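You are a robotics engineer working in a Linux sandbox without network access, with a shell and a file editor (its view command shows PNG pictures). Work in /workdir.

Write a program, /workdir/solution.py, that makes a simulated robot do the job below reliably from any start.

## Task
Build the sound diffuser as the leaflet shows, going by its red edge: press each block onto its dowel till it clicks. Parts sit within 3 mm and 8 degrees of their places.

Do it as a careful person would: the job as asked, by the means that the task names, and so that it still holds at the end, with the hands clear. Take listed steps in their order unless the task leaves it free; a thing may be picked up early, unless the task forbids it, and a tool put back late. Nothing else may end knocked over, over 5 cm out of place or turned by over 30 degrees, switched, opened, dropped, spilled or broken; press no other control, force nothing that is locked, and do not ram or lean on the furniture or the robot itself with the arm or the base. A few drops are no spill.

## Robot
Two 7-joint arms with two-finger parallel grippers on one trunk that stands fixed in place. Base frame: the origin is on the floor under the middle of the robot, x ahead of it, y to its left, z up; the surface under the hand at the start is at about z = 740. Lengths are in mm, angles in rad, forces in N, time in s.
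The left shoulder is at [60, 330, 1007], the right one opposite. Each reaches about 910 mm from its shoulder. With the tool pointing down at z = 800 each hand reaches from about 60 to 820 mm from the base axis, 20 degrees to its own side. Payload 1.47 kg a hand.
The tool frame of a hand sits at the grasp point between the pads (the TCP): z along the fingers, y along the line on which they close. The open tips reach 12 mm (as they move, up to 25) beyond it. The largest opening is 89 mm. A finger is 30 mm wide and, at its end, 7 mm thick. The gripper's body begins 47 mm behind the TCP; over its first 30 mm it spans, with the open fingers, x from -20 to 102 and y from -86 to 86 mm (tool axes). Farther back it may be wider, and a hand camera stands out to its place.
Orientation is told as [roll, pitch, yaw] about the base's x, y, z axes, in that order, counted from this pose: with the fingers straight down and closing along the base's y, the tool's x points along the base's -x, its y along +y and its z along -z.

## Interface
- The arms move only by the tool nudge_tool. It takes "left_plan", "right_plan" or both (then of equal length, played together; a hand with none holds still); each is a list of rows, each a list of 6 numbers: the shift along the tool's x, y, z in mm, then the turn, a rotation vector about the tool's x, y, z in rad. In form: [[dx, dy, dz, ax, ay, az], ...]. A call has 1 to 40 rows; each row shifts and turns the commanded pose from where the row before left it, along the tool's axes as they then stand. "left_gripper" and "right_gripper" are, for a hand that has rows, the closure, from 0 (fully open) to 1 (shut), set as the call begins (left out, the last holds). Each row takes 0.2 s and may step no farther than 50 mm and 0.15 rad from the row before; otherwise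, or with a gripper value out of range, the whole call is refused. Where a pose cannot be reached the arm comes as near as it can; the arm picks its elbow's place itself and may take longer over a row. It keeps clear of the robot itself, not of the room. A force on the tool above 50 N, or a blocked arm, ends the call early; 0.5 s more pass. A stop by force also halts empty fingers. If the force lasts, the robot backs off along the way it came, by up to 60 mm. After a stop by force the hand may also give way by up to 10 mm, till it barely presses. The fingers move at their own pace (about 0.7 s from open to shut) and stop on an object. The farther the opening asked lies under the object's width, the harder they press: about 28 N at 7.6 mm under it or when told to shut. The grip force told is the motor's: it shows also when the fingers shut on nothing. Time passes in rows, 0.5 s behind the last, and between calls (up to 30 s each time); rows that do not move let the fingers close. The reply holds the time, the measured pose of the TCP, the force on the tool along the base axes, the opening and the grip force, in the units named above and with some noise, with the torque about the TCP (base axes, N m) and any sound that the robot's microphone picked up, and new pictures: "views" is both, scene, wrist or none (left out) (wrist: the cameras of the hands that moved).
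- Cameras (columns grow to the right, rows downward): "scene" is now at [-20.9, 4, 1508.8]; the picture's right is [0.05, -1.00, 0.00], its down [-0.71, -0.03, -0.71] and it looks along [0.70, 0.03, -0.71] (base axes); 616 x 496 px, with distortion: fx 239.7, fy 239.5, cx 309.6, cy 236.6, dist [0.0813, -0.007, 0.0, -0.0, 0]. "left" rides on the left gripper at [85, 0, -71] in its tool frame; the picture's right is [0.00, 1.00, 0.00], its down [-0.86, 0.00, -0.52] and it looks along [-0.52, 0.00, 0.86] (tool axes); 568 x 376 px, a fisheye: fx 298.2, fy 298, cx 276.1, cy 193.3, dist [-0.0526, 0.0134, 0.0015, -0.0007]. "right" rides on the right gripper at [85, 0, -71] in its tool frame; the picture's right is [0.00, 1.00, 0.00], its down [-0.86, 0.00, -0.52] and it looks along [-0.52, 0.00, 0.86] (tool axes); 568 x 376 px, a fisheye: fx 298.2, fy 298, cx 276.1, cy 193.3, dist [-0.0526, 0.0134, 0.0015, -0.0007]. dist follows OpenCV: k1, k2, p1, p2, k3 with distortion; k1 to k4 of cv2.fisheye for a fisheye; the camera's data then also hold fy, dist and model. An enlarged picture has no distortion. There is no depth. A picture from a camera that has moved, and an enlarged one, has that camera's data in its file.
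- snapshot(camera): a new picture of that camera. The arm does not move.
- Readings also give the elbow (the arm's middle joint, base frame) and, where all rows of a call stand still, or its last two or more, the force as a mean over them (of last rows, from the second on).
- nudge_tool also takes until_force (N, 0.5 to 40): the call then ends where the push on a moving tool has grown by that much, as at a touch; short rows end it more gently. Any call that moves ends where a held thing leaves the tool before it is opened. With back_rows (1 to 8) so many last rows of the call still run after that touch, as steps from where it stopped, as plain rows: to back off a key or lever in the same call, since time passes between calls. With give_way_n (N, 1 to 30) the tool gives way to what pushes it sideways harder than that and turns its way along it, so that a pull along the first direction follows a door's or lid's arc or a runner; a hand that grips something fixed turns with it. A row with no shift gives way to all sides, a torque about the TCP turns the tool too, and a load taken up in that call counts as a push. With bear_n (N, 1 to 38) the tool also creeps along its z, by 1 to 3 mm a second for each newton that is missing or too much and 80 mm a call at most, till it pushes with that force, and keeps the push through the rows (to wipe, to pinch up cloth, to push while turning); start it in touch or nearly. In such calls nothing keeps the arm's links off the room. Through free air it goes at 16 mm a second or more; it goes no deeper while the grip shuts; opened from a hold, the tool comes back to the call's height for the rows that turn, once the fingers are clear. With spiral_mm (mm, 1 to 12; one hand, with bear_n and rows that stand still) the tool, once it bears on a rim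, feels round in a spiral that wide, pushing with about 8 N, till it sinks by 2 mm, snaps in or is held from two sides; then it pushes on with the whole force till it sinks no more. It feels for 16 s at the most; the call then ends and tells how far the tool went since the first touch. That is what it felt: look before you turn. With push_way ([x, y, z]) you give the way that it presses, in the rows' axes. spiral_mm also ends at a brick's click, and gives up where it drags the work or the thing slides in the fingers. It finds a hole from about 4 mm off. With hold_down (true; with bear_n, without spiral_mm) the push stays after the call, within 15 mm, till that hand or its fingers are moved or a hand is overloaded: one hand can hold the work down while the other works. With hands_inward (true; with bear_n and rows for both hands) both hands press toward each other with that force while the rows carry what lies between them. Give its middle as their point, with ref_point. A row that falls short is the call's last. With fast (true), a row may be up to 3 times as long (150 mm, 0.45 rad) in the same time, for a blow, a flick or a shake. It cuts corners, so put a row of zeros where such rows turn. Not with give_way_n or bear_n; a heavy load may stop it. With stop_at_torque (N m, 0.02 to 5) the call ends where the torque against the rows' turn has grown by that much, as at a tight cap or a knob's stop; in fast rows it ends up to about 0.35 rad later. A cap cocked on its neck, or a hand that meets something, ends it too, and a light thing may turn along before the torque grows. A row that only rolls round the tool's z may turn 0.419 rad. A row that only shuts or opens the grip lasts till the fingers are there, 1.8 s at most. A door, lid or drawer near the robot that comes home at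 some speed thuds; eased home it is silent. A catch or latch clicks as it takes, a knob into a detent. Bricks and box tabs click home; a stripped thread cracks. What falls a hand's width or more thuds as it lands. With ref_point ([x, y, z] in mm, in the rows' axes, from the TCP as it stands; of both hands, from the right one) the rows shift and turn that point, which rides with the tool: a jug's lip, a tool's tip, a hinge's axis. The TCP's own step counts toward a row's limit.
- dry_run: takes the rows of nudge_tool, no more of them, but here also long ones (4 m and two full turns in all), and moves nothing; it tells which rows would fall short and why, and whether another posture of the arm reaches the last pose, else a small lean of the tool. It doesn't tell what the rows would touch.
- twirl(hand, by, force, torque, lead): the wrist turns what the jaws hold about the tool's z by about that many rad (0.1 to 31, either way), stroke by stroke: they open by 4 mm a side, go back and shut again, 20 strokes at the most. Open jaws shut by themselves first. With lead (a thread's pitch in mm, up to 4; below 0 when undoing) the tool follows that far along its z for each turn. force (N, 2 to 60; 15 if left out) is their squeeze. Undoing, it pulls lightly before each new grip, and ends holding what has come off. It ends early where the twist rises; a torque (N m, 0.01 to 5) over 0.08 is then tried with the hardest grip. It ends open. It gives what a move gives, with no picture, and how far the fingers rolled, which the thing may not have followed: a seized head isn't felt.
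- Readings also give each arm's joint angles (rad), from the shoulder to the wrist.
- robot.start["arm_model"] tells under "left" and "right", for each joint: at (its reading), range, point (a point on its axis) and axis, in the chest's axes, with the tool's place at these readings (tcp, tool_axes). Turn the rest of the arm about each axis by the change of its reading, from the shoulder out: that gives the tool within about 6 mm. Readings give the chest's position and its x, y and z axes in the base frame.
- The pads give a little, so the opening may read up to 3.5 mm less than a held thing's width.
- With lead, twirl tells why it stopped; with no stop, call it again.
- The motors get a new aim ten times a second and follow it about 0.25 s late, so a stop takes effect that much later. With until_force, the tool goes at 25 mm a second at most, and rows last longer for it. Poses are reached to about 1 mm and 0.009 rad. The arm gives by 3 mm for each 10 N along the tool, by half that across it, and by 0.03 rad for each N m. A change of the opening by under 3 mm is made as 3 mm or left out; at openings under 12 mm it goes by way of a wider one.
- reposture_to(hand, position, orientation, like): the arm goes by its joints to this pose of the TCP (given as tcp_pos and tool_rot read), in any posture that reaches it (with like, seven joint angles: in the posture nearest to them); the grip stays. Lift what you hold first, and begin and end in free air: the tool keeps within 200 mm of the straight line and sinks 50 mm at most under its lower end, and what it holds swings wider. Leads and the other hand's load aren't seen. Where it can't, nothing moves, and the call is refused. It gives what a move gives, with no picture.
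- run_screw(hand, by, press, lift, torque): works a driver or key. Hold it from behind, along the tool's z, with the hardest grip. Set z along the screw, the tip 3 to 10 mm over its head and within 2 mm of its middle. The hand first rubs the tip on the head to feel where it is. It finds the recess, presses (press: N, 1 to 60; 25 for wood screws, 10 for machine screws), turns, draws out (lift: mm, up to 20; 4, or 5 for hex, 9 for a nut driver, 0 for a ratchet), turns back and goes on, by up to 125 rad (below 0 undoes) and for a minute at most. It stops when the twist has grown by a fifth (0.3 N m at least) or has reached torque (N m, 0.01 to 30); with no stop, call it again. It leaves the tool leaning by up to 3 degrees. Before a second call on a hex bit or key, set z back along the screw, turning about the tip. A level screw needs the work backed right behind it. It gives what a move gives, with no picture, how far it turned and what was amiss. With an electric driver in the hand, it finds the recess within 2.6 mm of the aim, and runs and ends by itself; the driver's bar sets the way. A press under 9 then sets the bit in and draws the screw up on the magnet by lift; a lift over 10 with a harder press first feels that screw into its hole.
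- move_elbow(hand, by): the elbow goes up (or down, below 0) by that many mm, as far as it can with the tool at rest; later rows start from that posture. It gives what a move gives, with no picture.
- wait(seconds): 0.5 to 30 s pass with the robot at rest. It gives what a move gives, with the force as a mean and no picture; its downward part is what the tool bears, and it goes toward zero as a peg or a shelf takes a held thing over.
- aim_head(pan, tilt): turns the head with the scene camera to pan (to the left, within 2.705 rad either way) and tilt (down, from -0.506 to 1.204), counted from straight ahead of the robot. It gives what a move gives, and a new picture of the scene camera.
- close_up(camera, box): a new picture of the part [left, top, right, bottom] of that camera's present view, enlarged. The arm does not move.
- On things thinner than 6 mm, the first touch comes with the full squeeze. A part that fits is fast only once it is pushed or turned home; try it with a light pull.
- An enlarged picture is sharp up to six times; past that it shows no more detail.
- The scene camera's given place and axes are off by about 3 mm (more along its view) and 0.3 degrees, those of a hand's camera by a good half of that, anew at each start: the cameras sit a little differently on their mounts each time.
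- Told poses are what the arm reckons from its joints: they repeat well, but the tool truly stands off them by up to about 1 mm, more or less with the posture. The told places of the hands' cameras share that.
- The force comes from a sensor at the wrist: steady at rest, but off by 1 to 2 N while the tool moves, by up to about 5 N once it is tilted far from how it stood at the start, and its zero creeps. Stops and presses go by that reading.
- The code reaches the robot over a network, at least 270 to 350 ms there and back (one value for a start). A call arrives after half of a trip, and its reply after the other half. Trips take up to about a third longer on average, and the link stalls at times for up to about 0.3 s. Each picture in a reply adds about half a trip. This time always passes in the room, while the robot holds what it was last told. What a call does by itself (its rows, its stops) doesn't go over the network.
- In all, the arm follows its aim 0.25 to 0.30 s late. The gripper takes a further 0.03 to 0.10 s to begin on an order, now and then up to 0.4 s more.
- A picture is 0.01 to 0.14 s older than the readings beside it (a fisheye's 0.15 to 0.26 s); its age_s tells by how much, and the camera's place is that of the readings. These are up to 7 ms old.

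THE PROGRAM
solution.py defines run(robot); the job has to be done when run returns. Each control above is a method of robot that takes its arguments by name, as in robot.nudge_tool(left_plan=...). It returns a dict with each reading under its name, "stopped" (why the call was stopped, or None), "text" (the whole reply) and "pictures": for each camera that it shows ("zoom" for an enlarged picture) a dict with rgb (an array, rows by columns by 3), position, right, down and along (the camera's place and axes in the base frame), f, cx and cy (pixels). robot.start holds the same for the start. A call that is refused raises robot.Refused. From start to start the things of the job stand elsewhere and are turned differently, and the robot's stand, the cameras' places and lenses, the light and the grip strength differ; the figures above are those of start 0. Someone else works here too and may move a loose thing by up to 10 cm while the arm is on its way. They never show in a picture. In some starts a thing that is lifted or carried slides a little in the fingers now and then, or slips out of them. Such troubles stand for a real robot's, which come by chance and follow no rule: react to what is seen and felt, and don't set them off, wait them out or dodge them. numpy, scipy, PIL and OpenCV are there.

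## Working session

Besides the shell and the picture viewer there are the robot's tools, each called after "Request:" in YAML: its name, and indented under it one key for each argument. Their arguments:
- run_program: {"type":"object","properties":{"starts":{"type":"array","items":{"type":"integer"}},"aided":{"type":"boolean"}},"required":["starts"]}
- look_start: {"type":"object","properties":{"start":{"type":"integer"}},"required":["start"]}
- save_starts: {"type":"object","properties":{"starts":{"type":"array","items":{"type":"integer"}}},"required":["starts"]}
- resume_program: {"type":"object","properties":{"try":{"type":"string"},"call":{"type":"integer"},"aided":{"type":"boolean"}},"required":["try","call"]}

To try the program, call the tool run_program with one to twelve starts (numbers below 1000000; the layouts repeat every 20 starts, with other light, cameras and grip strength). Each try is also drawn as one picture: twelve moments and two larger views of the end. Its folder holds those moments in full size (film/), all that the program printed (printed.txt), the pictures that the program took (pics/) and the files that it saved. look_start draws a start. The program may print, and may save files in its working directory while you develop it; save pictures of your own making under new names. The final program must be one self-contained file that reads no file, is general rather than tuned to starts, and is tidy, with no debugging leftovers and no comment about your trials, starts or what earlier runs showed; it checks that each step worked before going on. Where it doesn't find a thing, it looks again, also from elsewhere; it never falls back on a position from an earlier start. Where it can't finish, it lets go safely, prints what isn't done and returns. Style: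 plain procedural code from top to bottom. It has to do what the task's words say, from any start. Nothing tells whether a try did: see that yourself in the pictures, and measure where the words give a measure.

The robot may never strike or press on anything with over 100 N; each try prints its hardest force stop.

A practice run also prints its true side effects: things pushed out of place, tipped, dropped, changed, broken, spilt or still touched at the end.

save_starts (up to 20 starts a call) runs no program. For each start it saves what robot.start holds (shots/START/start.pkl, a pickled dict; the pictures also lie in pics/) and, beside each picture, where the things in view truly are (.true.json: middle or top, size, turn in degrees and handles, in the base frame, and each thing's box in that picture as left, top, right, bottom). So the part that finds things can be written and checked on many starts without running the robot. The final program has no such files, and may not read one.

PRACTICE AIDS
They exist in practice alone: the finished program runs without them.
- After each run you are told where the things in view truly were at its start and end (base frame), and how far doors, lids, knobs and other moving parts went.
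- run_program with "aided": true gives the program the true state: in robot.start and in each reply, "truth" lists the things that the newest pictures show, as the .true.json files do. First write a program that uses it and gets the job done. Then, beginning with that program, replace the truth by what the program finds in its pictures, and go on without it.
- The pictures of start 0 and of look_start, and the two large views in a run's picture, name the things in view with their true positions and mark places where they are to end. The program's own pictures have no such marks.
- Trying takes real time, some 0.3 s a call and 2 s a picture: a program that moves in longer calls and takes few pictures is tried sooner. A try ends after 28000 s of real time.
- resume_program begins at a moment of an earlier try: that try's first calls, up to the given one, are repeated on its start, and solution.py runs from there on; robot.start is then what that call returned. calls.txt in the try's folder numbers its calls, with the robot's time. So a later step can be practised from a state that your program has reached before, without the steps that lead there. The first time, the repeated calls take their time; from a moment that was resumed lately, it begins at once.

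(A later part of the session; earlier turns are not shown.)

```bash
cd /workdir/dev; cat parts/e_move.py parts/f_look.py parts/g_task.py
```

```text
# ---------------------------------------------------------------- moving

def learn_arms(start):
    chest, axes = np.array(start["chest position"]), np.array(start["chest axes"])
    for hand in SIDES:
        model = start["arm_model"][hand]
        arms[hand] = dict(at=np.array(model["at"]), range=np.array(model["range"]), point=chest + model["point"] @ axes,
                          axis=unit(model["axis"] @ axes), tcp=chest + model["tcp"] @ axes,
                          tool=Rotation.from_matrix((model["tool_axes"] @ axes).T).as_matrix(),
                          aim=measured(hand), opening=start[hand + "_gripper_width"], grip=None, parked=False)


def measured(hand):
    return np.array(now[hand + "_tcp_pos"]), Rotation.from_euler("xyz", now[hand + "_tool_rot"]).as_matrix() @ DOWN


def command(control, **arguments):
    """Calls one of the robot's controls, keeps its readings and counts the clicks heard."""
    reply = control(**arguments)
    now.update(reply)
    world["clicks"] = world.get("clicks", 0) + str(reply.get("heard")).count("snap")
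    extra = [l for l in reply["text"].split("\n") if not l.startswith(("left", "right", "time", "chest", "head", "scene", "zoom"))]  # dbg
    if extra or reply.get("stopped"): note("     reply:", reply.get("stopped"), extra)  # dbg
    return reply


def glide(robot, hand, poses, step=40.0, **options):
    """Takes the tool straight through these poses. Returns whether a touch ended the move."""
    (p, R), rows, line = arms[hand]["aim"], [], []
    for q, Q in poses:
        twist = turn_vector(R.T @ Q)
        count = int(max(np.linalg.norm(q - p) / step, np.linalg.norm(twist) / 0.14)) + 1
        for _ in range(count):
            rows.append(np.r_[R.T @ (q - p) / count, twist / count].tolist())
            R = R @ turn(twist / count)
        line += [(spot, Q) for spot in np.linspace(p, q, int(np.linalg.norm(q - p) * 4) + 2)]
        p, R = q, Q
    stopped = command(robot.nudge_tool, **{hand + "_plan": rows}, **options)["stopped"]
    place, tool = measured(hand)
    touched = bool(stopped) and "until_force" in options
    arms[hand]["aim"] = min(line, key=lambda pose: np.linalg.norm(pose[0] - place)) if touched else (p, R)
    if stopped and not touched or np.linalg.norm(arms[hand]["aim"][0] - place) > 5:
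        arms[hand]["aim"] = place, tool
        raise Trouble(f"the {hand} hand was stopped: {stopped}")
    check_hold(hand)
    return touched


def check_hold(hand):
    if arms[hand]["grip"] and now[hand + "_gripper_width"] < WIDTH - 12:
        raise Trouble("a block slipped out of the fingers")


def set_opening(robot, hand, opening):
    arms[hand]["opening"] = max(opening, WIDTH)
    command(robot.nudge_tool, **{hand + "_plan": [[0.0] * 6], hand + "_gripper": float(np.clip(1 - opening / 88.5, 0, 1))})


def swing(robot, hand, p, R, q, splits=2):
    """Goes to a pose by the joints, in halves if the robot won't go the whole way at once."""
    angles = Rotation.from_matrix(R @ DOWN).as_euler("xyz")
    try:
        reply = command(robot.reposture_to, hand=hand, position=p.tolist(), orientation=angles.tolist(), like=q.tolist())
    except robot.Refused as refusal:
        note("   refused", refusal)  # dbg
        if not splits:
            raise Trouble(f"the {hand} arm can't go there: {refusal}")
        halfway = (q + now[hand + "_joint angles"]) / 2
        place, tool = forward(hand, halfway[None])[:2]
        swing(robot, hand, place[0], tool[0], halfway, splits - 1)
        return swing(robot, hand, p, R, q, splits - 1)
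    if np.abs(q - now[hand + "_joint angles"]).max() > 0.15: note("   posture differs", q, np.array(now[hand + "_joint angles"]))  # dbg
    arms[hand]["aim"] = measured(hand) if reply["stopped"] else (p, R)
    check_hold(hand)
    if reply["stopped"]:
        raise Trouble(f"the {hand} arm was stopped: {reply['stopped']}")


def way_room(hand, postures):
    """The room that the hand and its load have along the way through these postures: at worst, and at its ends."""
    arm = arms[hand]
    q = np.vstack([np.linspace(a, b, int(np.abs(a - b).max() / 0.04) + 2) for a, b in zip(postures, postures[1:])])
    boxes, others = hand_boxes(arm["opening"]), obstacles(arm.get("block"))
    if arm["grip"]:
        boxes.append((*arm["grip"], half_of(arm["block"]["kind"])))
    rooms = [room(placed(boxes, p, R), others) for p, R in zip(*forward(hand, q)[:2])]
    return min(rooms), min(rooms[0], rooms[-1])


def raised(hand, p, R, q, by):
    """A stop above this pose, drawn toward the shoulder where it would be out of reach."""
    inward = unit((arms[hand]["point"][0] - p) * [1, 1, 0])
    places = p + by * UP + np.outer([0, 20, 40, 70, 100, 140], inward)
    angles, strain = inverse(hand, places, np.array([R] * len(places)), q)
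    return [(places[i], R, angles[i]) for i in np.flatnonzero(strain < np.inf)[:1]]


def travel(robot, hand, goal):
    """Parks the other arm and takes this one to the goal, by way of higher stops where things stand between."""
    other = "left" if hand == "right" else "right"
    if not goal.get("parked"):
        park(robot, other)
    here, there = (*measured(hand), np.array(now[hand + "_joint angles"])), (goal["above"], goal["tool"], goal["q"])
    ways = []
    for first, last in ((0, 0), (50, 0), (0, 50), (100, 0), (0, 100), (50, 50), (100, 100), (170, 170)):
        stops = (raised(hand, *here, first) if first else []) + (raised(hand, *there, last) if last else []) + [there]
        least, ends = way_room(hand, [here[2]] + [stop[2] for stop in stops])
        ways.append((least, stops))
        if least > min(18, ends - 2):
            break
    least, stops = max(ways[::-1], key=lambda way: way[0])
    note("   travel", hand, goal["above"], "stops", len(stops), "room", float(least))  # dbg
    arms[hand]["parked"] = False
    for stop in stops:
        swing(robot, hand, *stop)


def park(robot, hand):
    if not arms[hand]["parked"]:
        p, R = np.array([330, 600 * SIDES[hand], 1050.0]), turn(UP, np.pi + 0.8 * SIDES[hand]) @ DOWN
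        travel(robot, hand, dict(above=p, tool=R, q=inverse(hand, p[None], R[None])[0][0], parked=True))
        arms[hand]["parked"] = True


# ---------------------------------------------------------------- looking

def tidy(pic):
    return {key: np.array(value) if isinstance(value, (list, tuple)) else value for key, value in pic.items()}


def picture(robot, hand):
    pic = tidy(command(robot.snapshot, camera=hand)["pictures"][hand])
    parts = placed(hand_boxes(now[hand + "_gripper_width"])[:10], *measured(hand))
    world["shots"] = world.get("shots", 0) + 1  # dbg
    return classify(pic, hand, [(c, R, half + 1.5) for c, R, half in parts])


def enlarged(robot, camera, pic, spots):
    """A close-up of the part of a picture that holds these pixel places."""
    size = pic["rgb"].shape[1::-1]
    box = np.r_[np.clip(spots.min(0), 0, np.subtract(size, 24)), np.clip(spots.max(0), 24, size)]
    reply = command(robot.close_up, camera=camera, box=[int(side) for side in box])
    return classify(tidy(reply["pictures"]["zoom"]), camera)


def scene_pictures(robot, pan=0.0, tilt=0.8):
    """The head camera's whole view, and close-ups of the table's left, right and front."""
    whole = tidy(command(robot.aim_head, pan=pan, tilt=tilt)["pictures"]["scene"])
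    regions = [((480, 900), (-90, 520)), ((480, 900), (-580, 30)), ((250, 540), (-450, 450))]
    tiles = [enlarged(robot, "scene", whole, project(whole, ground(xs, ys, BOARD).reshape(-1, 3))) for xs, ys in regions]
    return classify(whole, "scene"), tiles


def view_from_above(robot, hands, place, height):
    sights = [np.array([back, 0, height]) for back in (-20, -70, -120, 30)]
    view = plan_view(hands, np.r_[place, BOARD], sights, [0, 0.3, 0.6, 0.3], [])
    if view is None:
        return []
    travel(robot, view["hand"], view)
    return [picture(robot, view["hand"])]


def find_things(robot):
    """Finds the board, the panel and the leaflet and reads the leaflet, turning the head if need be."""
    for pan, tilt in ((0.0, 0.8), (0.25, 0.7), (-0.25, 0.7), (0.0, 0.55)):
        whole, tiles = scene_pictures(robot, pan, tilt)
        world["board"] = world["board"] or find_board(tiles)
        world["panel"] = world["panel"] or find_panel(tiles)
        leaflet = world["board"] and find_leaflet(whole)
        if leaflet and world["figure"] is None:
            frame, world["leaflet"] = leaflet[0].reshape(2, 2), leaflet[1]
            world["figure"] = read_figure(enlarged(robot, "scene", whole, frame + [[-8, -4], [8, 8]]))
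        if world["panel"] and world["figure"] is not None:
            return
    if world["panel"] and world["leaflet"]:
        p, R, _ = world["leaflet"]
        for hand, side in itertools.product(SIDES, (0, 120, -120)):
            view = plan_view([hand], p + R @ [-40, -120, -60], [R @ [-260, side, 200]], [0], [])
            if view and world["figure"] is None:
                view_from_above(robot, [hand], world["panel"][0][:2], 330)
                travel(robot, hand, view)
                pic = picture(robot, hand)
                world["figure"] = read_figure(enlarged(robot, hand, pic, project(pic, p + R @ [-40, -120, -60]) + [[-130], [130]]))


def panel_parts():
    """The panel's model with the blocks that sit on it."""
    seated = [(b["cell"], b["kind"]) for b in blocks if b["cell"]]
    return PANEL_PARTS + [(np.array([(column - 2) * PITCH, MIDDLE_ROW + (row - 1) * PITCH, LENGTHS[kind] / 2]), half_of(kind), kind)
                          for (row, column), kind in seated]


def move_panel(p, R):
    world["panel"] = p, R
    for block in blocks:
        if block["cell"]:
            block["p"], block["R"] = cell_pose(block["cell"])[0] + UP * LENGTHS[block["kind"]] / 2, R


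def survey(robot, thorough=False):
    """Looks the table over with all three cameras and finds the panel and the loose blocks anew."""
    middle = world["board"][0][:2]
    places = {hand: [middle + [15, side * 110], middle + [15, side * 290]] for hand, side in SIDES.items()}
    views = []
    for hand, side in SIDES.items():
        extra = [middle + [-270, side * 130], middle + [-200, side * 400], middle + [110, side * 200]] if thorough else []
        for place in places[hand] + extra:
            views += view_from_above(robot, [hand], place, 280 if thorough else 340)
        park(robot, hand)
    tiles = scene_pictures(robot)[1]
    parts = panel_parts()
    for start in (world["panel"], find_panel(tiles, parts), find_panel(views, parts)):
        p, R, share = fit(views, parts, *(start or world["panel"]), [], [10, 10, 0, 0, 0, 0.1], (10, 6, 3, 2))
        if share > 0.4:
            break
    else:
        raise Trouble("the panel is not to be seen")
    shift = p - fit(tiles, parts, p, R, [], [8, 8, 0, 0, 0, 0], (12, 7, 4, 2))[0]
    for tile in tiles:
        tile["position"] = tile["position"] + shift
    world["board"] = find_board(tiles) or world["board"]
    move_panel(p, R)
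    blocks[:] = count_blocks(tiles + views, [b for b in blocks if b["cell"]])
    note("survey", p, share, "shift", shift, [(b["kind"], b["p"].round().tolist(), round(b.get("share", 0), 2).__float__()) for b in blocks if not b["cell"]])  # dbg


def refresh(pic, block):
    """Corrects the poses of a block and of its neighbours by a picture from close by."""
    for other in sorted(blocks, key=lambda b: b is not block):
        if not other["cell"] and np.linalg.norm(other["p"] - block["p"]) < 130:
            around = [box_of(b) for b in blocks if b is not other]
            p, R, share = fit([pic], block_parts(other["kind"]), other["p"], other["R"], around, [6, 6, 0, 0, 0, 0.15], (9, 5, 3, 2))
            own, bare, whole = cover([pic], (p, R, half_of(other["kind"])), other["kind"], [pic["colours"] == UNSEEN])
            if other is block: note("   refresh", p - other["p"], float(share), float(own), float(bare))  # dbg
            if share > 0.5 and bare < 0.15:
                other["p"], other["R"] = p, R
            elif other is block:
                raise Trouble(f"a {NAMES[block['kind']]} block is not where it was")


def check_end(robot, hand, pic, block, end):
    """Learns from one end face where a block's hole is. Returns whether the picture told it."""
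    p, R, half = box_of(block)
    corners = p + np.array(list(itertools.product((-24, 24), (-24, 24), [end * half[2]]))) @ R.T
    others = [box_of(b) for b in blocks if b is not block]
    if hole_depth(pic, block, end, others) is None:
        return False
    rough = hole_depth(pic, block, end, others)  # dbg
    depth = hole_depth(enlarged(robot, hand, pic, project(pic, corners)), block, end, others)
    note("   hole", block["kind"], "up" if abs(R[2, 2]) > .7 else "side", rough, depth)  # dbg
    if depth is None or 0.1 < depth < 0.16:
        return False
    if (depth > 0.1) == (end > 0):
        block["R"] = R @ turn(EYE[0], np.pi)
    block["known"] = True
    return True


def look_for_hole(robot, block):
    """Looks at the ends of a lying block till one of them tells where its hole is."""
    block["looked"], views = True, []
    others = [box_of(b) for b in blocks if b is not block] + obstacles()[-1:]
    for end in (1, -1):
        normal = end * block["R"][:, 2]
        sights = [far * turn(UP, side) @ (np.cos(high) * normal + np.sin(high) * UP)
                  for far, side, high in itertools.product((160, 220), (0, -0.4, 0.4, -0.75, 0.75), (0.6, 0.8, 1.0))]
        sights = [sight for sight in sights if unit(sight) @ normal > 0.48]
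        costs = [np.linalg.norm(sight) / 150 - 3 * unit(sight) @ normal for sight in sights]
        view = plan_view(SIDES, block["p"] + normal * (LENGTHS[block["kind"]] / 2 + 9), sights, costs, others)
        views += [(view, end)] if view else []
    for view, end in sorted(views, key=lambda pair: pair[0]["cost"]):
        travel(robot, view["hand"], view)
        pic = picture(robot, view["hand"])
        refresh(pic, block)
        if check_end(robot, view["hand"], pic, block, end):
            return


def check_grip(robot, hand):
    """Measures how the held block sits in the fingers. Returns the picture."""
    arm, pic = arms[hand], picture(robot, hand)
    check_hold(hand)
    (p, R), (gp, gR), best = measured(hand), arm["grip"], (None, None, 0.0)
    for slide, sink, pitch in itertools.product((0, -7, 7), (0, 7), (0, -0.2, 0.2)):
        start = p + R @ (gp + [slide, 0, sink]), R @ turn(EYE[1], pitch) @ gR
        found = fit([pic], block_parts(arm["block"]["kind"]), *start, [], [4, 2, 4, 0.004, 0.08, 0.004], (5, 3, 1.5, 0.8), R)
        best = max(best, found, key=lambda f: f[2])
        if best[2] > 0.85:
            break
    if best[2] < 0.5:
        raise Trouble("the block is not seen in the fingers")
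    arm["grip"] = R.T @ (best[0] - p), R.T @ best[1]
    note("   grip", arm["grip"][0] - gp, turn_vector(arm["grip"][1] @ gR.T), float(best[2]), now[hand + "_gripper_width"], now[hand + "_grip_force"])  # dbg
    return pic


# ---------------------------------------------------------------- the job

def upright(block):
    return block["R"][2, 2] > 0.7


def held_box(hand):
    (p, R), (gp, gR) = measured(hand), arms[hand]["grip"]
    return p + R @ gp, R @ gR, half_of(arms[hand]["block"]["kind"])


def take(robot, move):
    """Picks a block up as planned. Returns False if a last look shows that the plan no longer fits."""
    hand, block, (gp, gR) = move["hand"], move["block"], move["grasp"]
    travel(robot, hand, move)
    set_opening(robot, hand, move["opening"])
    pic = picture(robot, hand)
    planned = block["p"] + block["R"] @ gp
    refresh(pic, block)
    if upright(block) and not block["known"] and check_end(robot, hand, pic, block, 1) and not upright(block):
        return False
    p, R = block["p"] + block["R"] @ gp, block["R"] @ gR
    if hand_room(p, R, move["opening"], obstacles()) < 1:
        return False
    above = p + move["above"] - planned
    if glide(robot, hand, [(above, R), (p, R)], until_force=8) and np.linalg.norm(measured(hand)[0] - p) > 3:
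        raise Trouble("the fingers met something on the way to a block")
    set_opening(robot, hand, 0)
    if abs(now[hand + "_gripper_width"] - WIDTH) > 4:
        raise Trouble("the fingers did not close on a block")
    arms[hand].update(block=block, grip=move["grip"])
    glide(robot, hand, [(above, R)], step=20)
    check_grip(robot, hand)
    return True


def let_go(robot, hand, rise):
    arms[hand].update(block=None, grip=None)
    set_opening(robot, hand, WIDTH + 14)
    p, R = arms[hand]["aim"]
    glide(robot, hand, [(p + rise * UP, R)], step=25)


def set_down(robot, hand, place):
    """Sets the held block on the table at the planned place."""
    block, (gp, gR) = arms[hand]["block"], arms[hand]["grip"]
    R = place["R"] @ gR.T
    p = place["p"] - R @ gp
    touched = glide(robot, hand, [(p + 45 * UP, R)]) or glide(robot, hand, [(p - 8 * UP, R)], until_force=5)
    rest = held_box(hand)[0]
    note("   set down", rest - place["p"])  # dbg
    if not touched or rest[2] > place["p"][2] + 7:
        raise Trouble("a block did not come down on the table")
    block.update(p=np.r_[rest[:2], place["p"][2]], R=place["R"], looked=False)
    block["known"] &= not upright(block)
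    let_go(robot, hand, 55)


def press(robot, hand, force):
    """Bears straight down with this force, feeling round for the way if the block stands on a rim."""
    way = arms[hand]["aim"][1].T @ -UP
    command(robot.nudge_tool, **{hand + "_plan": [[0.0] * 6] * 2}, bear_n=force, spiral_mm=3, push_way=way.tolist())
    arms[hand]["aim"] = measured(hand)
    check_hold(hand)


def seat(robot, hand, place, pic):
    """Lowers the held block between its neighbours onto its dowel and presses it till it clicks."""
    block, cell = arms[hand]["block"], place["cell"]
    length = LENGTHS[block["kind"]]
    tops = {b["cell"]: LENGTHS[b["kind"]] for b in blocks if b["cell"]}
    for attempt in range(3):
        loose = [box_of(b) for b in blocks if not b["cell"] and b is not block]
        p, R, share = fit([pic], panel_parts(), *world["panel"], loose + [held_box(hand)], [5, 5, 3, 0.001, 0.001, 0.05], (7, 4, 2, 1.2))
        note("   panel", p - world["panel"][0], turn_vector(R @ world["panel"][1].T), float(share))  # dbg
        if share < 0.45:
            raise Trouble("the panel is not where it was")
        world["panel"] = p, R
        foot = cell_pose(cell)[0]
        move_panel(np.r_[p[:2], PANEL_TOP], turn(UP, np.arctan2(R[1, 0], R[0, 0])))
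        (gp, gR), panel = arms[hand]["grip"], world["panel"][1]
        sole = gp - gR[:, 2] * length / 2
        height = lambda: (measured(hand)[0] + measured(hand)[1] @ sole - foot)[2]
        Q = max(panel @ turn(UP, np.arange(4) * np.pi / 2), key=lambda Q: np.trace(Q.T @ held_box(hand)[1]))
        R, start = Q @ gR.T, height()
        glide(robot, hand, [(foot + start * UP - R @ sole, R)])
        home, path = foot - measured(hand)[1] @ sole, []
        rims = [(tops.get((cell[0] + dy, cell[1] + dx), 0), panel @ [dx, dy, 0]) for dx, dy in ((1, 0), (-1, 0), (0, 1), (0, -1))]
        for level in sorted({top for top, _ in rims if top}, reverse=True):
            aside = -0.9 * sum(way for top, way in rims if top == level)
            path += [home + aside + (level + h) * UP for h in (4, -3)]
        clicks = world["clicks"]
        glide(robot, hand, [(spot, R) for spot in path + [home + (DOWEL + 4) * UP, home + 2 * UP]], until_force=6)
        note("   lowered to", float(height()), [int(t) for t, _ in rims], measured(hand)[0] - home, np.array(now[hand + "_ft_force"]))  # dbg
        for force in (10, 10, 10, 30, 38):
            before = height()
            if world["clicks"] == clicks and (before > DOWEL + 4) == (force == 10):
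                press(robot, hand, force)
                note("   pressed", force, float(height()), (measured(hand)[0] + measured(hand)[1] @ sole - foot)[:2] @ panel[:2, :2], np.array(now[hand + "_ft_force"]), world["clicks"] - clicks)  # dbg
        if world["clicks"] > clicks:
            block["cell"] = cell
            move_panel(*world["panel"])
            return let_go(robot, hand, 45)
        p, R = arms[hand]["aim"]
        glide(robot, hand, [(p + (start - height()) * UP, R)], step=20)
        pic = check_grip(robot, hand)
    raise Trouble(f"a {NAMES[block['kind']]} block did not click onto its dowel")


def bring(robot, hand, aims):
    """Takes the held block to a goal of the first of these aims that its grip allows."""
    block = arms[hand]["block"]
    for aim in aims:
        place = plan_place(hand, block, arms[hand]["grip"], goals(block, aim))
        if place:
            travel(robot, hand, place)
            pic = check_grip(robot, hand)
            return seat(robot, hand, place, pic) if place["cell"] else set_down(robot, hand, place)
    raise Trouble("there is no place for the block as it sits in the fingers")


def best_move(candidates, clearing=False):
    """The cheapest move that brings one of these blocks nearer to its dowel, or just out of the way."""
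    moves = []
    for block in candidates:
        if upright(block):
            aims = {"stand": 0} if clearing else {"dowel": 0, "stand": 6}
        else:
            aims = {"stand": 0, "lay": 4} if block["known"] else {"lay": 2}
        for aim, extra in aims.items():
            bonus = extra - 4 * (inside_board(block["p"]) < -50)
            if not moves or bonus < min(cost for cost, _ in moves):
                move = plan_move(block, aim, SIDES)
                moves += [(move["cost"] + bonus, move)] if move else []
    return min(moves, key=lambda pair: pair[0])[1] if moves else None


def advance(robot, kind):
    """Does one step toward seating a block of this kind."""
    loose = [b for b in blocks if not b["cell"]]
    wanted = [b for b in loose if b["kind"] == kind]
    if not wanted:
        raise Trouble(f"a {NAMES[kind]} block is not to be found")
    near = [b for b in loose if b["kind"] != kind and any(gaps([box_of(b)], [box_of(w)]) < 45 for w in wanted)]
    t0 = time.process_time()  # dbg
    move = best_move(wanted) or best_move(near, clearing=True)
    if not move:
        raise Trouble(f"no hand gets at a {NAMES[kind]} block")
    block = move["block"]
    note("MOVE", block["kind"], block["p"], block["R"][:, 2], block["known"], move["aim"], move["hand"], float(move["cost"]), *move["info"], "cpu %.1f" % (time.process_time() - t0))  # dbg
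    if not (upright(block) or block["known"] or block.get("looked")):
        look_for_hole(robot, block)
    elif take(robot, move):
        bring(robot, move["hand"], [move["aim"], "stand", "lay"])


def back_off(robot, hand):
    """Leaves whatever the hand was doing: sets down what it still holds and takes it up, open."""
    arm = arms[hand]
    arm["aim"] = measured(hand)
    if arm["grip"] and now[hand + "_gripper_width"] > WIDTH - 12:
        try:
            p, R = arm["aim"]
            glide(robot, hand, [(p + 30 * UP, R)])
            return bring(robot, hand, ["stand", "lay"])
        except Trouble:
            arm["grip"], (p, R) = None, arm["aim"]
            if now[hand + "_gripper_width"] > WIDTH - 12:
                glide(robot, hand, [(p - 250 * UP, R)], until_force=5)
    if arm["parked"]:
        return
    let_go(robot, hand, 50)


def build(robot):
    """Seats the blocks kind by kind, in the leaflet's order; after any trouble it looks the table over again."""
    troubles, stale = 0, True
    for kind in range(4):
        fruitless = 0
        for _ in range(50):
            left = len(free_cells(kind))
            if not left or fruitless > 6:
                break
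            try:
                if stale:
                    for hand in SIDES:
                        back_off(robot, hand)
                    survey(robot, thorough=fruitless > 1)
                    stale = False
                advance(robot, kind)
            except (Trouble, robot.Refused) as trouble:
                print("Looking again:", trouble)
                note("TROUBLE", trouble)  # dbg
                stale, fruitless = True, fruitless + 1
            if len(free_cells(kind)) < left:
                fruitless = 0


def run(robot):
    now.update(robot.start)
    learn_arms(robot.start)
    world.update(board=None, panel=None, leaflet=None, figure=None, clicks=0)
    for hand in SIDES:
        park(robot, hand)
    find_things(robot)
    missing = [name for name in ("board", "panel", "figure") if world[name] is None]
    if missing:
        print("Nothing is done: not found:", ", ".join(missing))
        return
    note("figure", world["figure"].tolist(), world["leaflet"][0], casts)  # dbg
    build(robot)
    for hand in SIDES:
        back_off(robot, hand) if arms[hand]["grip"] else None
        park(robot, hand)
    left = [f"{len(free_cells(kind))} {NAMES[kind]}" for kind in range(4) if free_cells(kind)]
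    print("Not done: blocks still off their dowels: " + ", ".join(left) if left else "All 15 blocks have clicked onto their dowels.")
```

```bash
cd /workdir/runs/008_start0; ls | head -20; grep -v "reply: None" log.txt | cut -c1-210 | sed -n 1,110p
```

```text
calls.txt
film
film.png
hole_0043_0_007.png
hole_0043_0_013.png
hole_0086_0_000.png
hole_0123_0_000.png
hole_0270_0_000.png
hole_0450_0_000.png
hole_0546_1_000.png
hole_0552_1_119.png
hole_0552_1_120.png
hole_0936_2_001.png
hole_0936_2_002.png
hole_1008_2_011.png
hole_1008_2_012.png
hole_1043_2_099.png
hole_1043_2_111.png
hole_1053_2_028.png
hole_1053_2_043.png
0    travel left [ 330.  600. 1050.] stops 1 room 40.0
4    travel right [ 330. -600. 1050.] stops 1 room 40.0
9 figure [[2, 1, 0, 3, 1], [1, 0, 3, 0, 2], [2, 3, 1, 2, 3]] [1006.7  166.5  853.7] {'scene': np.float64(-0.23999999999999977)}
9    travel left [625.8  89.  993.5] stops 1 room 40.0
16    travel left [618.2 241.  993.1] stops 1 room 40.0
18    travel left [ 330.  600. 1050.] stops 1 room 40.0
21    travel right [ 625.8 -187.   993.5] stops 1 room 40.0
24    travel right [ 618.2 -339.   993.1] stops 1 room 40.0
27    travel right [ 330. -600. 1050.] stops 1 room 40.0
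31 survey [616.7 -48.7 770. ] 0.604 shift [0.099 0.097 0.   ] [(2, [728.0, -213.0, 771.0], 0.7), (2, [705.0, 112.0, 771.0], 0.77), (2, [673.0, -306.0, 771.0], 0.84), (1, [610.0, -222.0, 771.0], 0.83), (3, [795.
31 MOVE 0 [ 573.9 -283.6  767. ] [0. 0. 1.] False dowel right 0.636 tilt 0 lean 0 end 0 room 9.0 open 56 (1, 3) [0.1, 0.4, 0.0, 2.1, 0.0, 0.7, -1.3] cpu 0.4
31    travel right [ 573.9 -283.6  846.1] stops 1 room 40.0
44    refresh [-0.78 -2.18  0.  ] 0.96 0.762 0.0
44    hole 0 up 0.077 0.137
50 TROUBLE the fingers did not close on a block
53    travel right [ 330. -600. 1050.] stops 1 room 24.0
55    travel left [625.8  89.  993.5] stops 1 room 40.0
58    travel left [618.2 241.  993.1] stops 1 room 40.0
62    travel left [ 330.  600. 1050.] stops 1 room 40.0
65    travel right [ 625.8 -187.   993.5] stops 1 room 40.0
67    travel right [ 618.2 -339.   993.1] stops 1 room 40.0
70    travel right [ 330. -600. 1050.] stops 1 room 40.0
74 survey [616.  -49.5 770. ] 0.614 shift [-0.787 -0.767  0.   ] [(2, [705.0, 111.0, 771.0], 0.82), (2, [728.0, -214.0, 771.0], 0.69), (3, [816.0, 156.0, 771.0], 0.96), (3, [795.0, -227.0, 771.0], 0.9), (1, [60
74 MOVE 0 [ 551.1 -343.7  767. ] [0. 0. 1.] False dowel right 0.513 tilt 0 lean 0 end 0 room 9.0 open 56 (1, 3) [-0.0, 0.4, 0.0, 2.2, 0.0, 0.6, 0.1] cpu 0.4
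74    travel right [ 551.1 -343.7  846.1] stops 1 room 40.0
86    refresh [ 2.14   1.453 -0.   ] 0.88 0.751 0.005
86    hole 0 up -0.013 -0.007
94    grip [-0.252 -1.374 -0.179] [ 0.     0.002 -0.   ] 1.0 38.1 27.3
94    travel right [624.7 -89.9 863.9] stops 1 room 27.3
97    grip [-0.695 -0.119  0.317] [ 0.    -0.002 -0.   ] 1.0 38.1 27.7
97    panel [-1.704  1.299 -0.348] [-0.    -0.    -0.002] 0.873
103    lowered to 1.92 [0, 0, 0, 0] [ 0.377 -0.4    1.927] [ 2.4  0.  -0.3]
112      reply: stopped in row 2 (right hand): it sank and bears again, or is held from two sides; the commanded pose is now the measured one ['the right tool went since the first touch: [-3.5, -3.7, -1.7]', 'h
112    pressed 30 -0.276 [ 3.617 -2.638] [-0.4 -0.9  0.6] 1
115 MOVE 0 [626.1 287.3 767. ] [-0. -0.  1.] False dowel left 0.684 tilt 0 lean 0 end 0 room 9.0 open 56 (1, 1) [0.1, 0.6, 0.0, 1.8, -0.0, 0.8, -1.4] cpu 0.3
115    travel right [ 330. -600. 1050.] stops 1 room 25.7
118    travel left [626.1 287.3 846.1] stops 1 room 40.0
123    refresh [ 0.375 -2.828 -0.   ] 0.9 0.712 0.028
123    hole 0 up 0.009 0.001
131    grip [-1.358 -0.31   1.326] [ 0.     0.025 -0.   ] 0.875 38.1 27.6
131    travel left [624.9  -9.5 865.4] stops 1 room 29.6
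135    grip [-0.572 -0.305  0.883] [ 0.    -0.021 -0.   ] 1.0 38.1 27.4
135    panel [-3.7 -4.8 -2. ] [ 0.    -0.    -0.007] 0.714
140    lowered to 2.409 [0, 0, 0, 0] [0.751 0.191 2.414] [2.1 0.1 0.1]
158    pressed 30 0.505 [ 0.1 -4.6] [-5.6  6.4 11. ] 0
173    pressed 38 0.783 [ -4.5 -10.5] [6.9 0.8 7.6] 0
175 TROUBLE the left hand was stopped: None
177    travel left [413.8  -1.5 836.3] stops 1 room 40.0
180    grip [-0.06   0.137 -0.335] [-0.     0.018  0.   ] 1.0 38.1 27.7
184      reply: stopped in row 2 (left hand): the force on the tool changed by as much as was asked; the commanded pose now lies on the row's line, as far along as the tool got ["stopped in row 2 (left hand): t
184    set down [ 0.098 -0.05  -1.906]
188    travel left [625.2  89.  993.5] stops 1 room 36.3
189    travel left [617.6 241.  993.1] stops 1 room 40.0
192    posture differs [ 0.176  0.039  0.     2.066 -0.117  0.638  0.256] [ 0.36   0.038 -0.183  2.068 -0.108  0.634  0.255]
192    travel left [ 330.  600. 1050.] stops 1 room 40.0
196    travel right [ 625.2 -187.   993.5] stops 1 room 40.0
198    travel right [ 617.6 -339.   993.1] stops 1 room 40.0
201    travel right [ 330. -600. 1050.] stops 1 room 40.0
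205 survey [603.7 -46.7 770. ] 0.456 shift [5.5 0.8 0. ] [(2, [733.0, -212.0, 771.0], 0.64), (2, [706.0, 111.0, 771.0], 0.72), (3, [795.0, -226.0, 771.0], 0.69), (3, [816.0, 156.0, 771.0], 0.75), (2, [732.0, 24
205 MOVE 0 [ 236.6 -407.8  755. ] [0. 0. 1.] False dowel left 1.548 tilt 20 lean 0 end 20 room 7.8 open 56 (1, 1) [1.4, 1.0, 0.0, 1.2, -0.1, 0.6, 0.4] cpu 0.3
205    travel left [ 234.5 -403.5  833.2] stops 1 room 37.1
205    refused it found no way there; nothing moved
216    refused it found no way there; nothing moved
218    refused it found no way there; nothing moved
218 TROUBLE the left arm can't go there: it found no way there; nothing moved
221    travel left [632.6  90.1 933. ] stops 1 room 40.0
224    travel left [632.6 270.1 933. ] stops 1 room 40.0
226    travel left [368.2 130.4 934.5] stops 1 room 40.0
229    travel left [386.9 352.  947.5] stops 1 room 40.0
232    travel left [727.6 180.1 933. ] stops 1 room 40.0
236    travel left [ 330.  600. 1050.] stops 1 room 40.0
238    travel right [ 625.  -158.   932.4] stops 1 room 40.0
241    travel right [ 632.6 -309.9  933. ] stops 1 room 40.0
243    travel right [ 327.3 -216.9  948.3] stops 1 room 40.0
246    travel right [ 417.6 -419.9  933. ] stops 1 room 40.0
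248    travel right [ 720.  -248.   932.4] stops 1 room 40.0
251    travel right [ 330. -600. 1050.] stops 1 room 40.0
256 survey [600.3 -48.5 770. ] 0.637 shift [ 1.02  -1.432  0.   ] [(2, [706.0, 110.0, 771.0], 0.85), (2, [730.0, -212.0, 771.0], 0.7), (2, [732.0, 241.0, 771.0], 0.91), (3, [790.0, -300.0, 771.0], 0.88), (2, [6
256 MOVE 0 [725.8 578.1 755. ] [ 0. -0.  1.] False dowel left 0.843 tilt 10 lean 0 end 10 room 9.0 open 56 (1, 1) [-0.4, 1.0, 0.0, 1.2, 0.1, 0.8, -0.6] cpu 0.2
256    travel left [723.4 578.5 833.9] stops 1 room 39.3
271    refresh [-0.929  3.144  0.   ] 0.6 0.785 0.0
271    hole 0 up -0.031 -0.002
277 TROUBLE the fingers did not close on a block
280    travel left [628.6  88.1 933. ] stops 1 room 28.9
283    travel left [628.6 268.1 933. ] stops 1 room 40.0
286    travel left [364.2 128.4 934.5] stops 1 room 40.0
289    travel left [382.9 350.  947.5] stops 1 room 40.0
292    travel left [723.6 178.1 933. ] stops 1 room 40.0
295    travel left [ 330.  600. 1050.] stops 1 room 40.0
299    travel right [ 621.  -160.   932.4] stops 1 room 40.0
302    travel right [ 628.6 -311.9  933. ] stops 1 room 40.0
304    travel right [ 392.1 -235.5  936.5] stops 1 room 40.0
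309    travel right [ 393.3 -411.1  948.3] stops 1 room 40.0
314    travel right [ 716.  -250.   932.4] stops 1 room 40.0
317    travel right [ 330. -600. 1050.] stops 1 room 40.0
322 survey [600.6 -48.6 770. ] 0.532 shift [ 1.333 -1.572  0.   ] [(2, [706.0, 110.0, 771.0], 0.83), (3, [790.0, -300.0, 771.0], 0.85), (2, [729.0, -212.0, 771.0], 0.69), (2, [732.0, 241.0, 771.0], 0.94), (2, [
322 MOVE 0 [711.7 575.4 755. ] [-0.  0.  1.] False dowel left 0.599 tilt 0 lean 0 end 0 room 9.0 open 56 (1, 1) [-0.4, 1.0, 0.0, 1.0, -0.0, 1.1, 0.2] cpu 0.2
322    travel left [711.7 575.4 834.1] stops 1 room 40.0
336    refresh [-1.725 -3.431  0.   ] 0.3 0.189 0.455
336 TROUBLE a short block is not where it was
340    travel left [628.6  88.1 933. ] stops 1 room 40.0
343    travel left [628.6 268.1 933. ] stops 1 room 40.0
346    travel left [364.2 128.4 934.5] stops 1 room 40.0
349    travel left [382.9 350.  947.5] stops 1 room 40.0
351    travel left [723.6 178.1 933. ] stops 1 room 40.0
355    travel left [ 330.  600. 1050.] stops 1 room 40.0
358    travel right [ 621.  -160.   932.4] stops 1 room 40.0
361    travel right [ 628.6 -311.9  933. ] stops 1 room 40.0
363    travel right [ 392.1 -235.5  936.5] stops 1 room 40.0
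368    travel right [ 393.3 -411.1  948.3] stops 1 room 40.0
```

```bash
cd /workdir/runs/008_start0; grep -v "reply: None" log.txt | grep -v "travel" | cut -c1-190 | sed -n 45,130p; ls pics | grep -c png; tail -3 printed.txt
```

```text
336 TROUBLE a short block is not where it was
380 survey [600.4 -48.7 770. ] 0.568 shift [ 1.119 -1.596  0.   ] [(2, [706.0, 110.0, 771.0], 0.81), (2, [729.0, -212.0, 771.0], 0.66), (2, [732.0, 241.0, 771.0], 0.95), (3, [789.0, -300.0, 
380 MOVE 0 [718.9 584.7 755. ] [-0.  0.  1.] False dowel left 0.858 tilt 10 lean 0 end 10 room 9.0 open 56 (1, 1) [-0.3, 0.9, 0.0, 1.2, -0.1, 0.8, 0.7] cpu 0.2
394    refresh [0.163 1.366 0.   ] 0.46 0.352 0.302
394 TROUBLE a short block is not where it was
437 survey [600.1 -48.6 770. ] 0.593 shift [ 1.003 -1.481  0.   ] [(2, [706.0, 110.0, 771.0], 0.81), (3, [789.0, -300.0, 771.0], 0.89), (2, [729.0, -212.0, 771.0], 0.68), (2, [732.0, 241.0, 
437 MOVE 0 [728.3 593.3 755. ] [0. 0. 1.] False dowel left 0.82 tilt 10 lean 0 end 10 room 9.0 open 56 (1, 1) [-0.4, 1.0, 0.0, 1.2, 0.1, 0.8, -0.4] cpu 0.2
451    refresh [-0.484  0.967  0.   ] 0.52 0.602 0.005
451    hole 0 up -0.083 -0.088
457 TROUBLE the fingers did not close on a block
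499 survey [600.6 -48.4 770. ] 0.534 shift [ 1.316 -1.321  0.   ] [(2, [706.0, 111.0, 771.0], 0.74), (2, [729.0, -212.0, 771.0], 0.69), (3, [789.0, -299.0, 771.0], 0.8), (2, [732.0, 241.0, 7
499 MOVE 0 [725.6 591.5 759. ] [ 1.    -0.024 -0.   ] False lay left 1.069 tilt 10 lean 0 end 0 room 7.3 open 56 None [-0.4, 1.0, 0.0, 1.2, 0.1, 0.8, -0.5] cpu 0.2
511    refresh [2.874 1.66  0.   ] 0.34 0.624 0.006
511 TROUBLE a short block is not where it was
535 survey [600.1 -47.8 770. ] 0.622 shift [ 0.843 -0.672  0.   ] [(2, [729.0, -213.0, 771.0], 0.72), (2, [705.0, 111.0, 771.0], 0.85), (2, [674.0, -307.0, 771.0], 0.81), (3, [816.0, 155.0, 
535 MOVE 1 [ 610.4 -223.   771. ] [ 0.864  0.504 -0.   ] False lay right 0.742 tilt 0 lean 0 end 0 room 9.0 open 56 None [0.2, 0.5, 0.0, 1.9, 0.0, 0.7, -0.3] cpu 1.1
546    refresh [ 0.992 -2.005 -0.   ] 0.952 0.783 0.022
546    hole 1 side -0.041 -0.005
546 MOVE 1 [575.4 117.4 771. ] [ 0.807  0.59  -0.   ] False lay left 0.31 tilt 0 lean 0 end 0 room 9.0 open 56 None [0.4, 0.5, 0.0, 1.9, -0.0, 0.7, 1.0] cpu 1.5
553    refresh [-0.842 -2.126 -0.   ] 1.0 0.767 0.02
553    hole 1 side 1.206 1.192
553 MOVE 1 [574.6 115.3 771. ] [ 0.802  0.597 -0.   ] True stand left 2.222 tilt 20 lean 0 end 70 room 6.8 open 56 None [0.3, 0.7, 0.0, 1.6, 0.3, 1.1, 0.7] cpu 1.8
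561    refresh [ 0.354  2.331 -0.   ] 1.0 0.778 0.031
569    grip [-1.153 -0.083  1.797] [-0.     0.005  0.   ] 0.867 38.1 27.9
574    grip [ 0.087 -0.783 -0.409] [-0.    -0.002  0.   ] 0.893 38.1 27.5
578      reply: stopped in row 1 (left hand): the force on the tool changed by as much as was asked; the commanded pose now lies on the row's line, as far along as the tool got ["stopped in 
578    set down [ 0.4 -0.5 29.8]
578 TROUBLE a block did not come down on the table
580    grip [ 0.84  -0.032 -0.066] [-0.     0.003  0.   ] 0.893 38.1 27.6
584      reply: stopped in row 1 (left hand): the force on the tool changed by as much as was asked; the commanded pose now lies on the row's line, as far along as the tool got ["stopped in 
584    set down [ 0.3 -0.7 30.3]
585      reply: stopped in row 1 (left hand): the force on the tool changed by as much as was asked; the commanded pose now lies on the row's line, as far along as the tool got ["stopped in 
606 survey [599.6 -47.2 770. ] 0.655 shift [ 0.499 -0.124  0.   ] [(2, [729.0, -213.0, 771.0], 0.71), (2, [705.0, 112.0, 771.0], 0.85), (2, [674.0, -307.0, 771.0], 0.86), (1, [610.0, -222.0,
606 MOVE 1 [646.3 581.4 759. ] [ 0.794  0.608 -0.   ] False lay left 0.748 tilt 0 lean 0 end 0 room 9.0 open 56 None [-0.4, 0.8, 0.0, 1.5, -0.0, 0.9, 0.2] cpu 1.1
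617    refresh [-0.034 -1.97   0.   ] 0.193 0.031 0.012
617 TROUBLE a low block is not where it was
662 survey [600.1 -48.3 770. ] 0.588 shift [ 1.058 -1.212  0.   ] [(2, [706.0, 111.0, 771.0], 0.82), (3, [789.0, -300.0, 771.0], 0.81), (2, [732.0, 241.0, 771.0], 0.93), (2, [729.0, -212.0, 
662 MOVE 1 [626.1 568.8 759. ] [ 1.    -0.004 -0.   ] False lay left 0.757 tilt 0 lean 0 end 0 room 9.0 open 56 None [-0.4, 0.7, 0.0, 1.6, -0.0, 0.8, -0.4] cpu 1.0
675    refresh [0.9 5.5 0. ] 0.419 0.0 0.062
675 TROUBLE a low block is not where it was
718 survey [600.7 -48.7 770. ] 0.546 shift [ 1.486 -1.618  0.   ] [(2, [706.0, 110.0, 771.0], 0.8), (3, [789.0, -300.0, 771.0], 0.81), (2, [729.0, -212.0, 771.0], 0.67), (2, [732.0, 241.0, 7
718 MOVE 1 [634.  568.4 759. ] [ 1.    -0.005 -0.   ] False lay left 0.759 tilt 0 lean 0 end 0 room 9.0 open 56 None [-0.4, 0.7, 0.0, 1.5, -0.0, 0.9, -0.4] cpu 1.1
732    refresh [-0.5  5.9 -0. ] 0.371 0.0 0.063
732 TROUBLE a low block is not where it was
777 survey [600.6 -48.3 770. ] 0.564 shift [ 1.345 -1.239  0.   ] [(2, [706.0, 111.0, 771.0], 0.81), (2, [729.0, -212.0, 771.0], 0.69), (3, [790.0, -300.0, 771.0], 0.85), (2, [732.0, 241.0, 
777 MOVE 1 [625.6 568.8 759. ] [ 1.    -0.003 -0.   ] False lay left 0.757 tilt 0 lean 0 end 0 room 9.0 open 56 None [-0.4, 0.7, 0.0, 1.6, -0.0, 0.8, -0.4] cpu 1.0
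791    refresh [0.3 5.1 0. ] 0.435 0.0 0.06
791 TROUBLE a low block is not where it was
834 survey [600.6 -48.3 770. ] 0.53 shift [ 1.332 -1.247  0.   ] [(2, [706.0, 111.0, 771.0], 0.8), (2, [729.0, -212.0, 771.0], 0.71), (3, [789.0, -300.0, 771.0], 0.83), (2, [732.0, 241.0, 77
834 MOVE 1 [625.4 568.8 759. ] [ 1.    -0.001 -0.   ] False lay left 0.757 tilt 0 lean 0 end 0 room 9.0 open 56 None [-0.4, 0.7, 0.0, 1.6, -0.0, 0.8, -0.4] cpu 1.0
848    refresh [1.3 5.  0. ] 0.387 0.0 0.058
848 TROUBLE a low block is not where it was
891 survey [600.6 -48.7 770. ] 0.536 shift [ 1.383 -1.588  0.   ] [(2, [706.0, 110.0, 771.0], 0.79), (2, [729.0, -212.0, 771.0], 0.71), (3, [789.0, -299.0, 771.0], 0.84), (2, [732.0, 241.0, 
891 MOVE 1 [621.  568.5 759. ] [ 1.    -0.001  0.   ] False lay left 0.756 tilt 0 lean 0 end 0 room 9.0 open 56 None [-0.4, 0.7, 0.0, 1.6, -0.0, 0.8, -0.4] cpu 1.1
904    refresh [0.6 5.7 0. ] 0.339 0.0 0.061
904 TROUBLE a low block is not where it was
925 survey [600.2 -47.8 770. ] 0.628 shift [ 0.966 -0.693  0.   ] [(2, [729.0, -213.0, 771.0], 0.66), (2, [705.0, 111.0, 771.0], 0.84), (2, [674.0, -307.0, 771.0], 0.81), (2, [732.0, 241.0, 
925 MOVE 2 [ 674.  -307.3  771. ] [-0.363  0.932  0.   ] False lay right 0.843 tilt 0 lean 0 end 0 room 9.0 open 56 None [0.0, 0.7, 0.0, 1.6, 0.0, 0.9, 1.2] cpu 1.7
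937    refresh [-1.499 -1.879 -0.   ] 1.0 0.793 0.036
937    hole 2 side 0.014 0.025
937 MOVE 2 [ 672.5 -309.2  771. ] [-0.365  0.931  0.   ] True stand right 2.145 tilt 40 lean 0 end 50 room 7.0 open 56 None [0.3, 0.7, 0.0, 1.7, -0.9, 0.9, 2.1] cpu 1.7
946    refresh [ 3.871  1.827 -0.   ] 1.0 0.873 0.007
954    grip [-0.072 -2.242  0.761] [ 0.     0.006 -0.   ] 1.0 38.1 27.9
959    grip [-1.086  1.212  0.128] [-0.  0.  0.] 1.0 38.1 27.7
963      reply: stopped in row 1 (right hand): the force on the tool changed by as much as was asked; the commanded pose now lies on the row's line, as far along as the tool got ["stopped in
963    set down [-0.   0.5 30.6]
963 TROUBLE a block did not come down on the table
965    grip [-0.13  -0.379 -0.092] [-0.  0. -0.] 1.0 38.1 27.1
969      reply: stopped in row 1 (right hand): the force on the tool changed by as much as was asked; the commanded pose now lies on the row's line, as far along as the tool got ["stopped in
969    set down [-0.4  0.1 30.5]
970      reply: stopped in row 1 (right hand): the force on the tool changed by as much as was asked; the commanded pose now lies on the row's line, as far along as the tool got ["stopped in
995 survey [599.1 -47.4 770. ] 0.613 shift [-0.158 -0.358  0.   ] [(2, [705.0, 112.0, 771.0], 0.83), (2, [728.0, -213.0, 771.0], 0.68), (3, [816.0, 156.0, 771.0], 0.98), (3, [795.0, -226.0, 
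995 MOVE 2 [416.6   1.5 780. ] [-0.  0.  1.] False dowel left 0.355 tilt 0 lean 0 end 0 room 9.0 open 56 (0, 0) [0.7, 0.3, 0.0, 2.2, -0.0, 0.7, 0.7] cpu 1.8
1008    refresh [-0.601 -1.983  0.   ] 0.592 0.661 0.119
1008    hole 2 up 0.13 0.114
1017    grip [-2.32  -0.774 -1.757] [ 0.     0.007 -0.   ] 0.739 38.1 27.2
1019    grip [-0.948 -0.259 -1.462] [-0.    -0.151 -0.   ] 0.83 38.1 27.6
1019    panel [ 0.618 -0.719 -1.832] [ 0.    -0.    -0.001] 0.825
1025    lowered to 1.718 [0, 0, 0, 0] [-0.297 -0.299  1.717] [-0.7  0.8 -0.1]
1035      reply: stopped in row 2 (left hand): it sank and bears again, or is held from two sides; the commanded pose is now the measured one ['the left tool went since the first touch: [-0.
1035    pressed 30 -43.3 [-0.937 -0.982] [-0.2  0.9  0.7] 1
1038 MOVE 2 [731.7 242.  771. ] [-0.301  0.954 -0.   ] False lay left 1.034 tilt 10 lean 0 end 0 room 7.0 open 56 None [0.1, 0.9, 0.0, 1.3, 0.2, 0.9, 1.8] cpu 1.9
1044    refresh [-3.224 -0.54  -0.   ] 0.945 0.739 0.038
1044    hole 2 side 1.117 0.994
1044 MOVE 2 [704.7 111.7 771. ] [ 0.852  0.524 -0.   ] False lay left 1.233 tilt 10 lean 0 end 0 room 6.4 open 56 None [0.4, 0.9, 0.0, 1.3, -0.2, 0.8, -2.1] cpu 1.8
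1054    refresh [-1.158 -2.506 -0.   ] 1.0 0.839 0.033
550
Looking again: a tall block is not where it was
Looking again: a tall block is not where it was
Not done: blocks still off their dowels: 2 short, 4 low, 2 high, 4 tall
```

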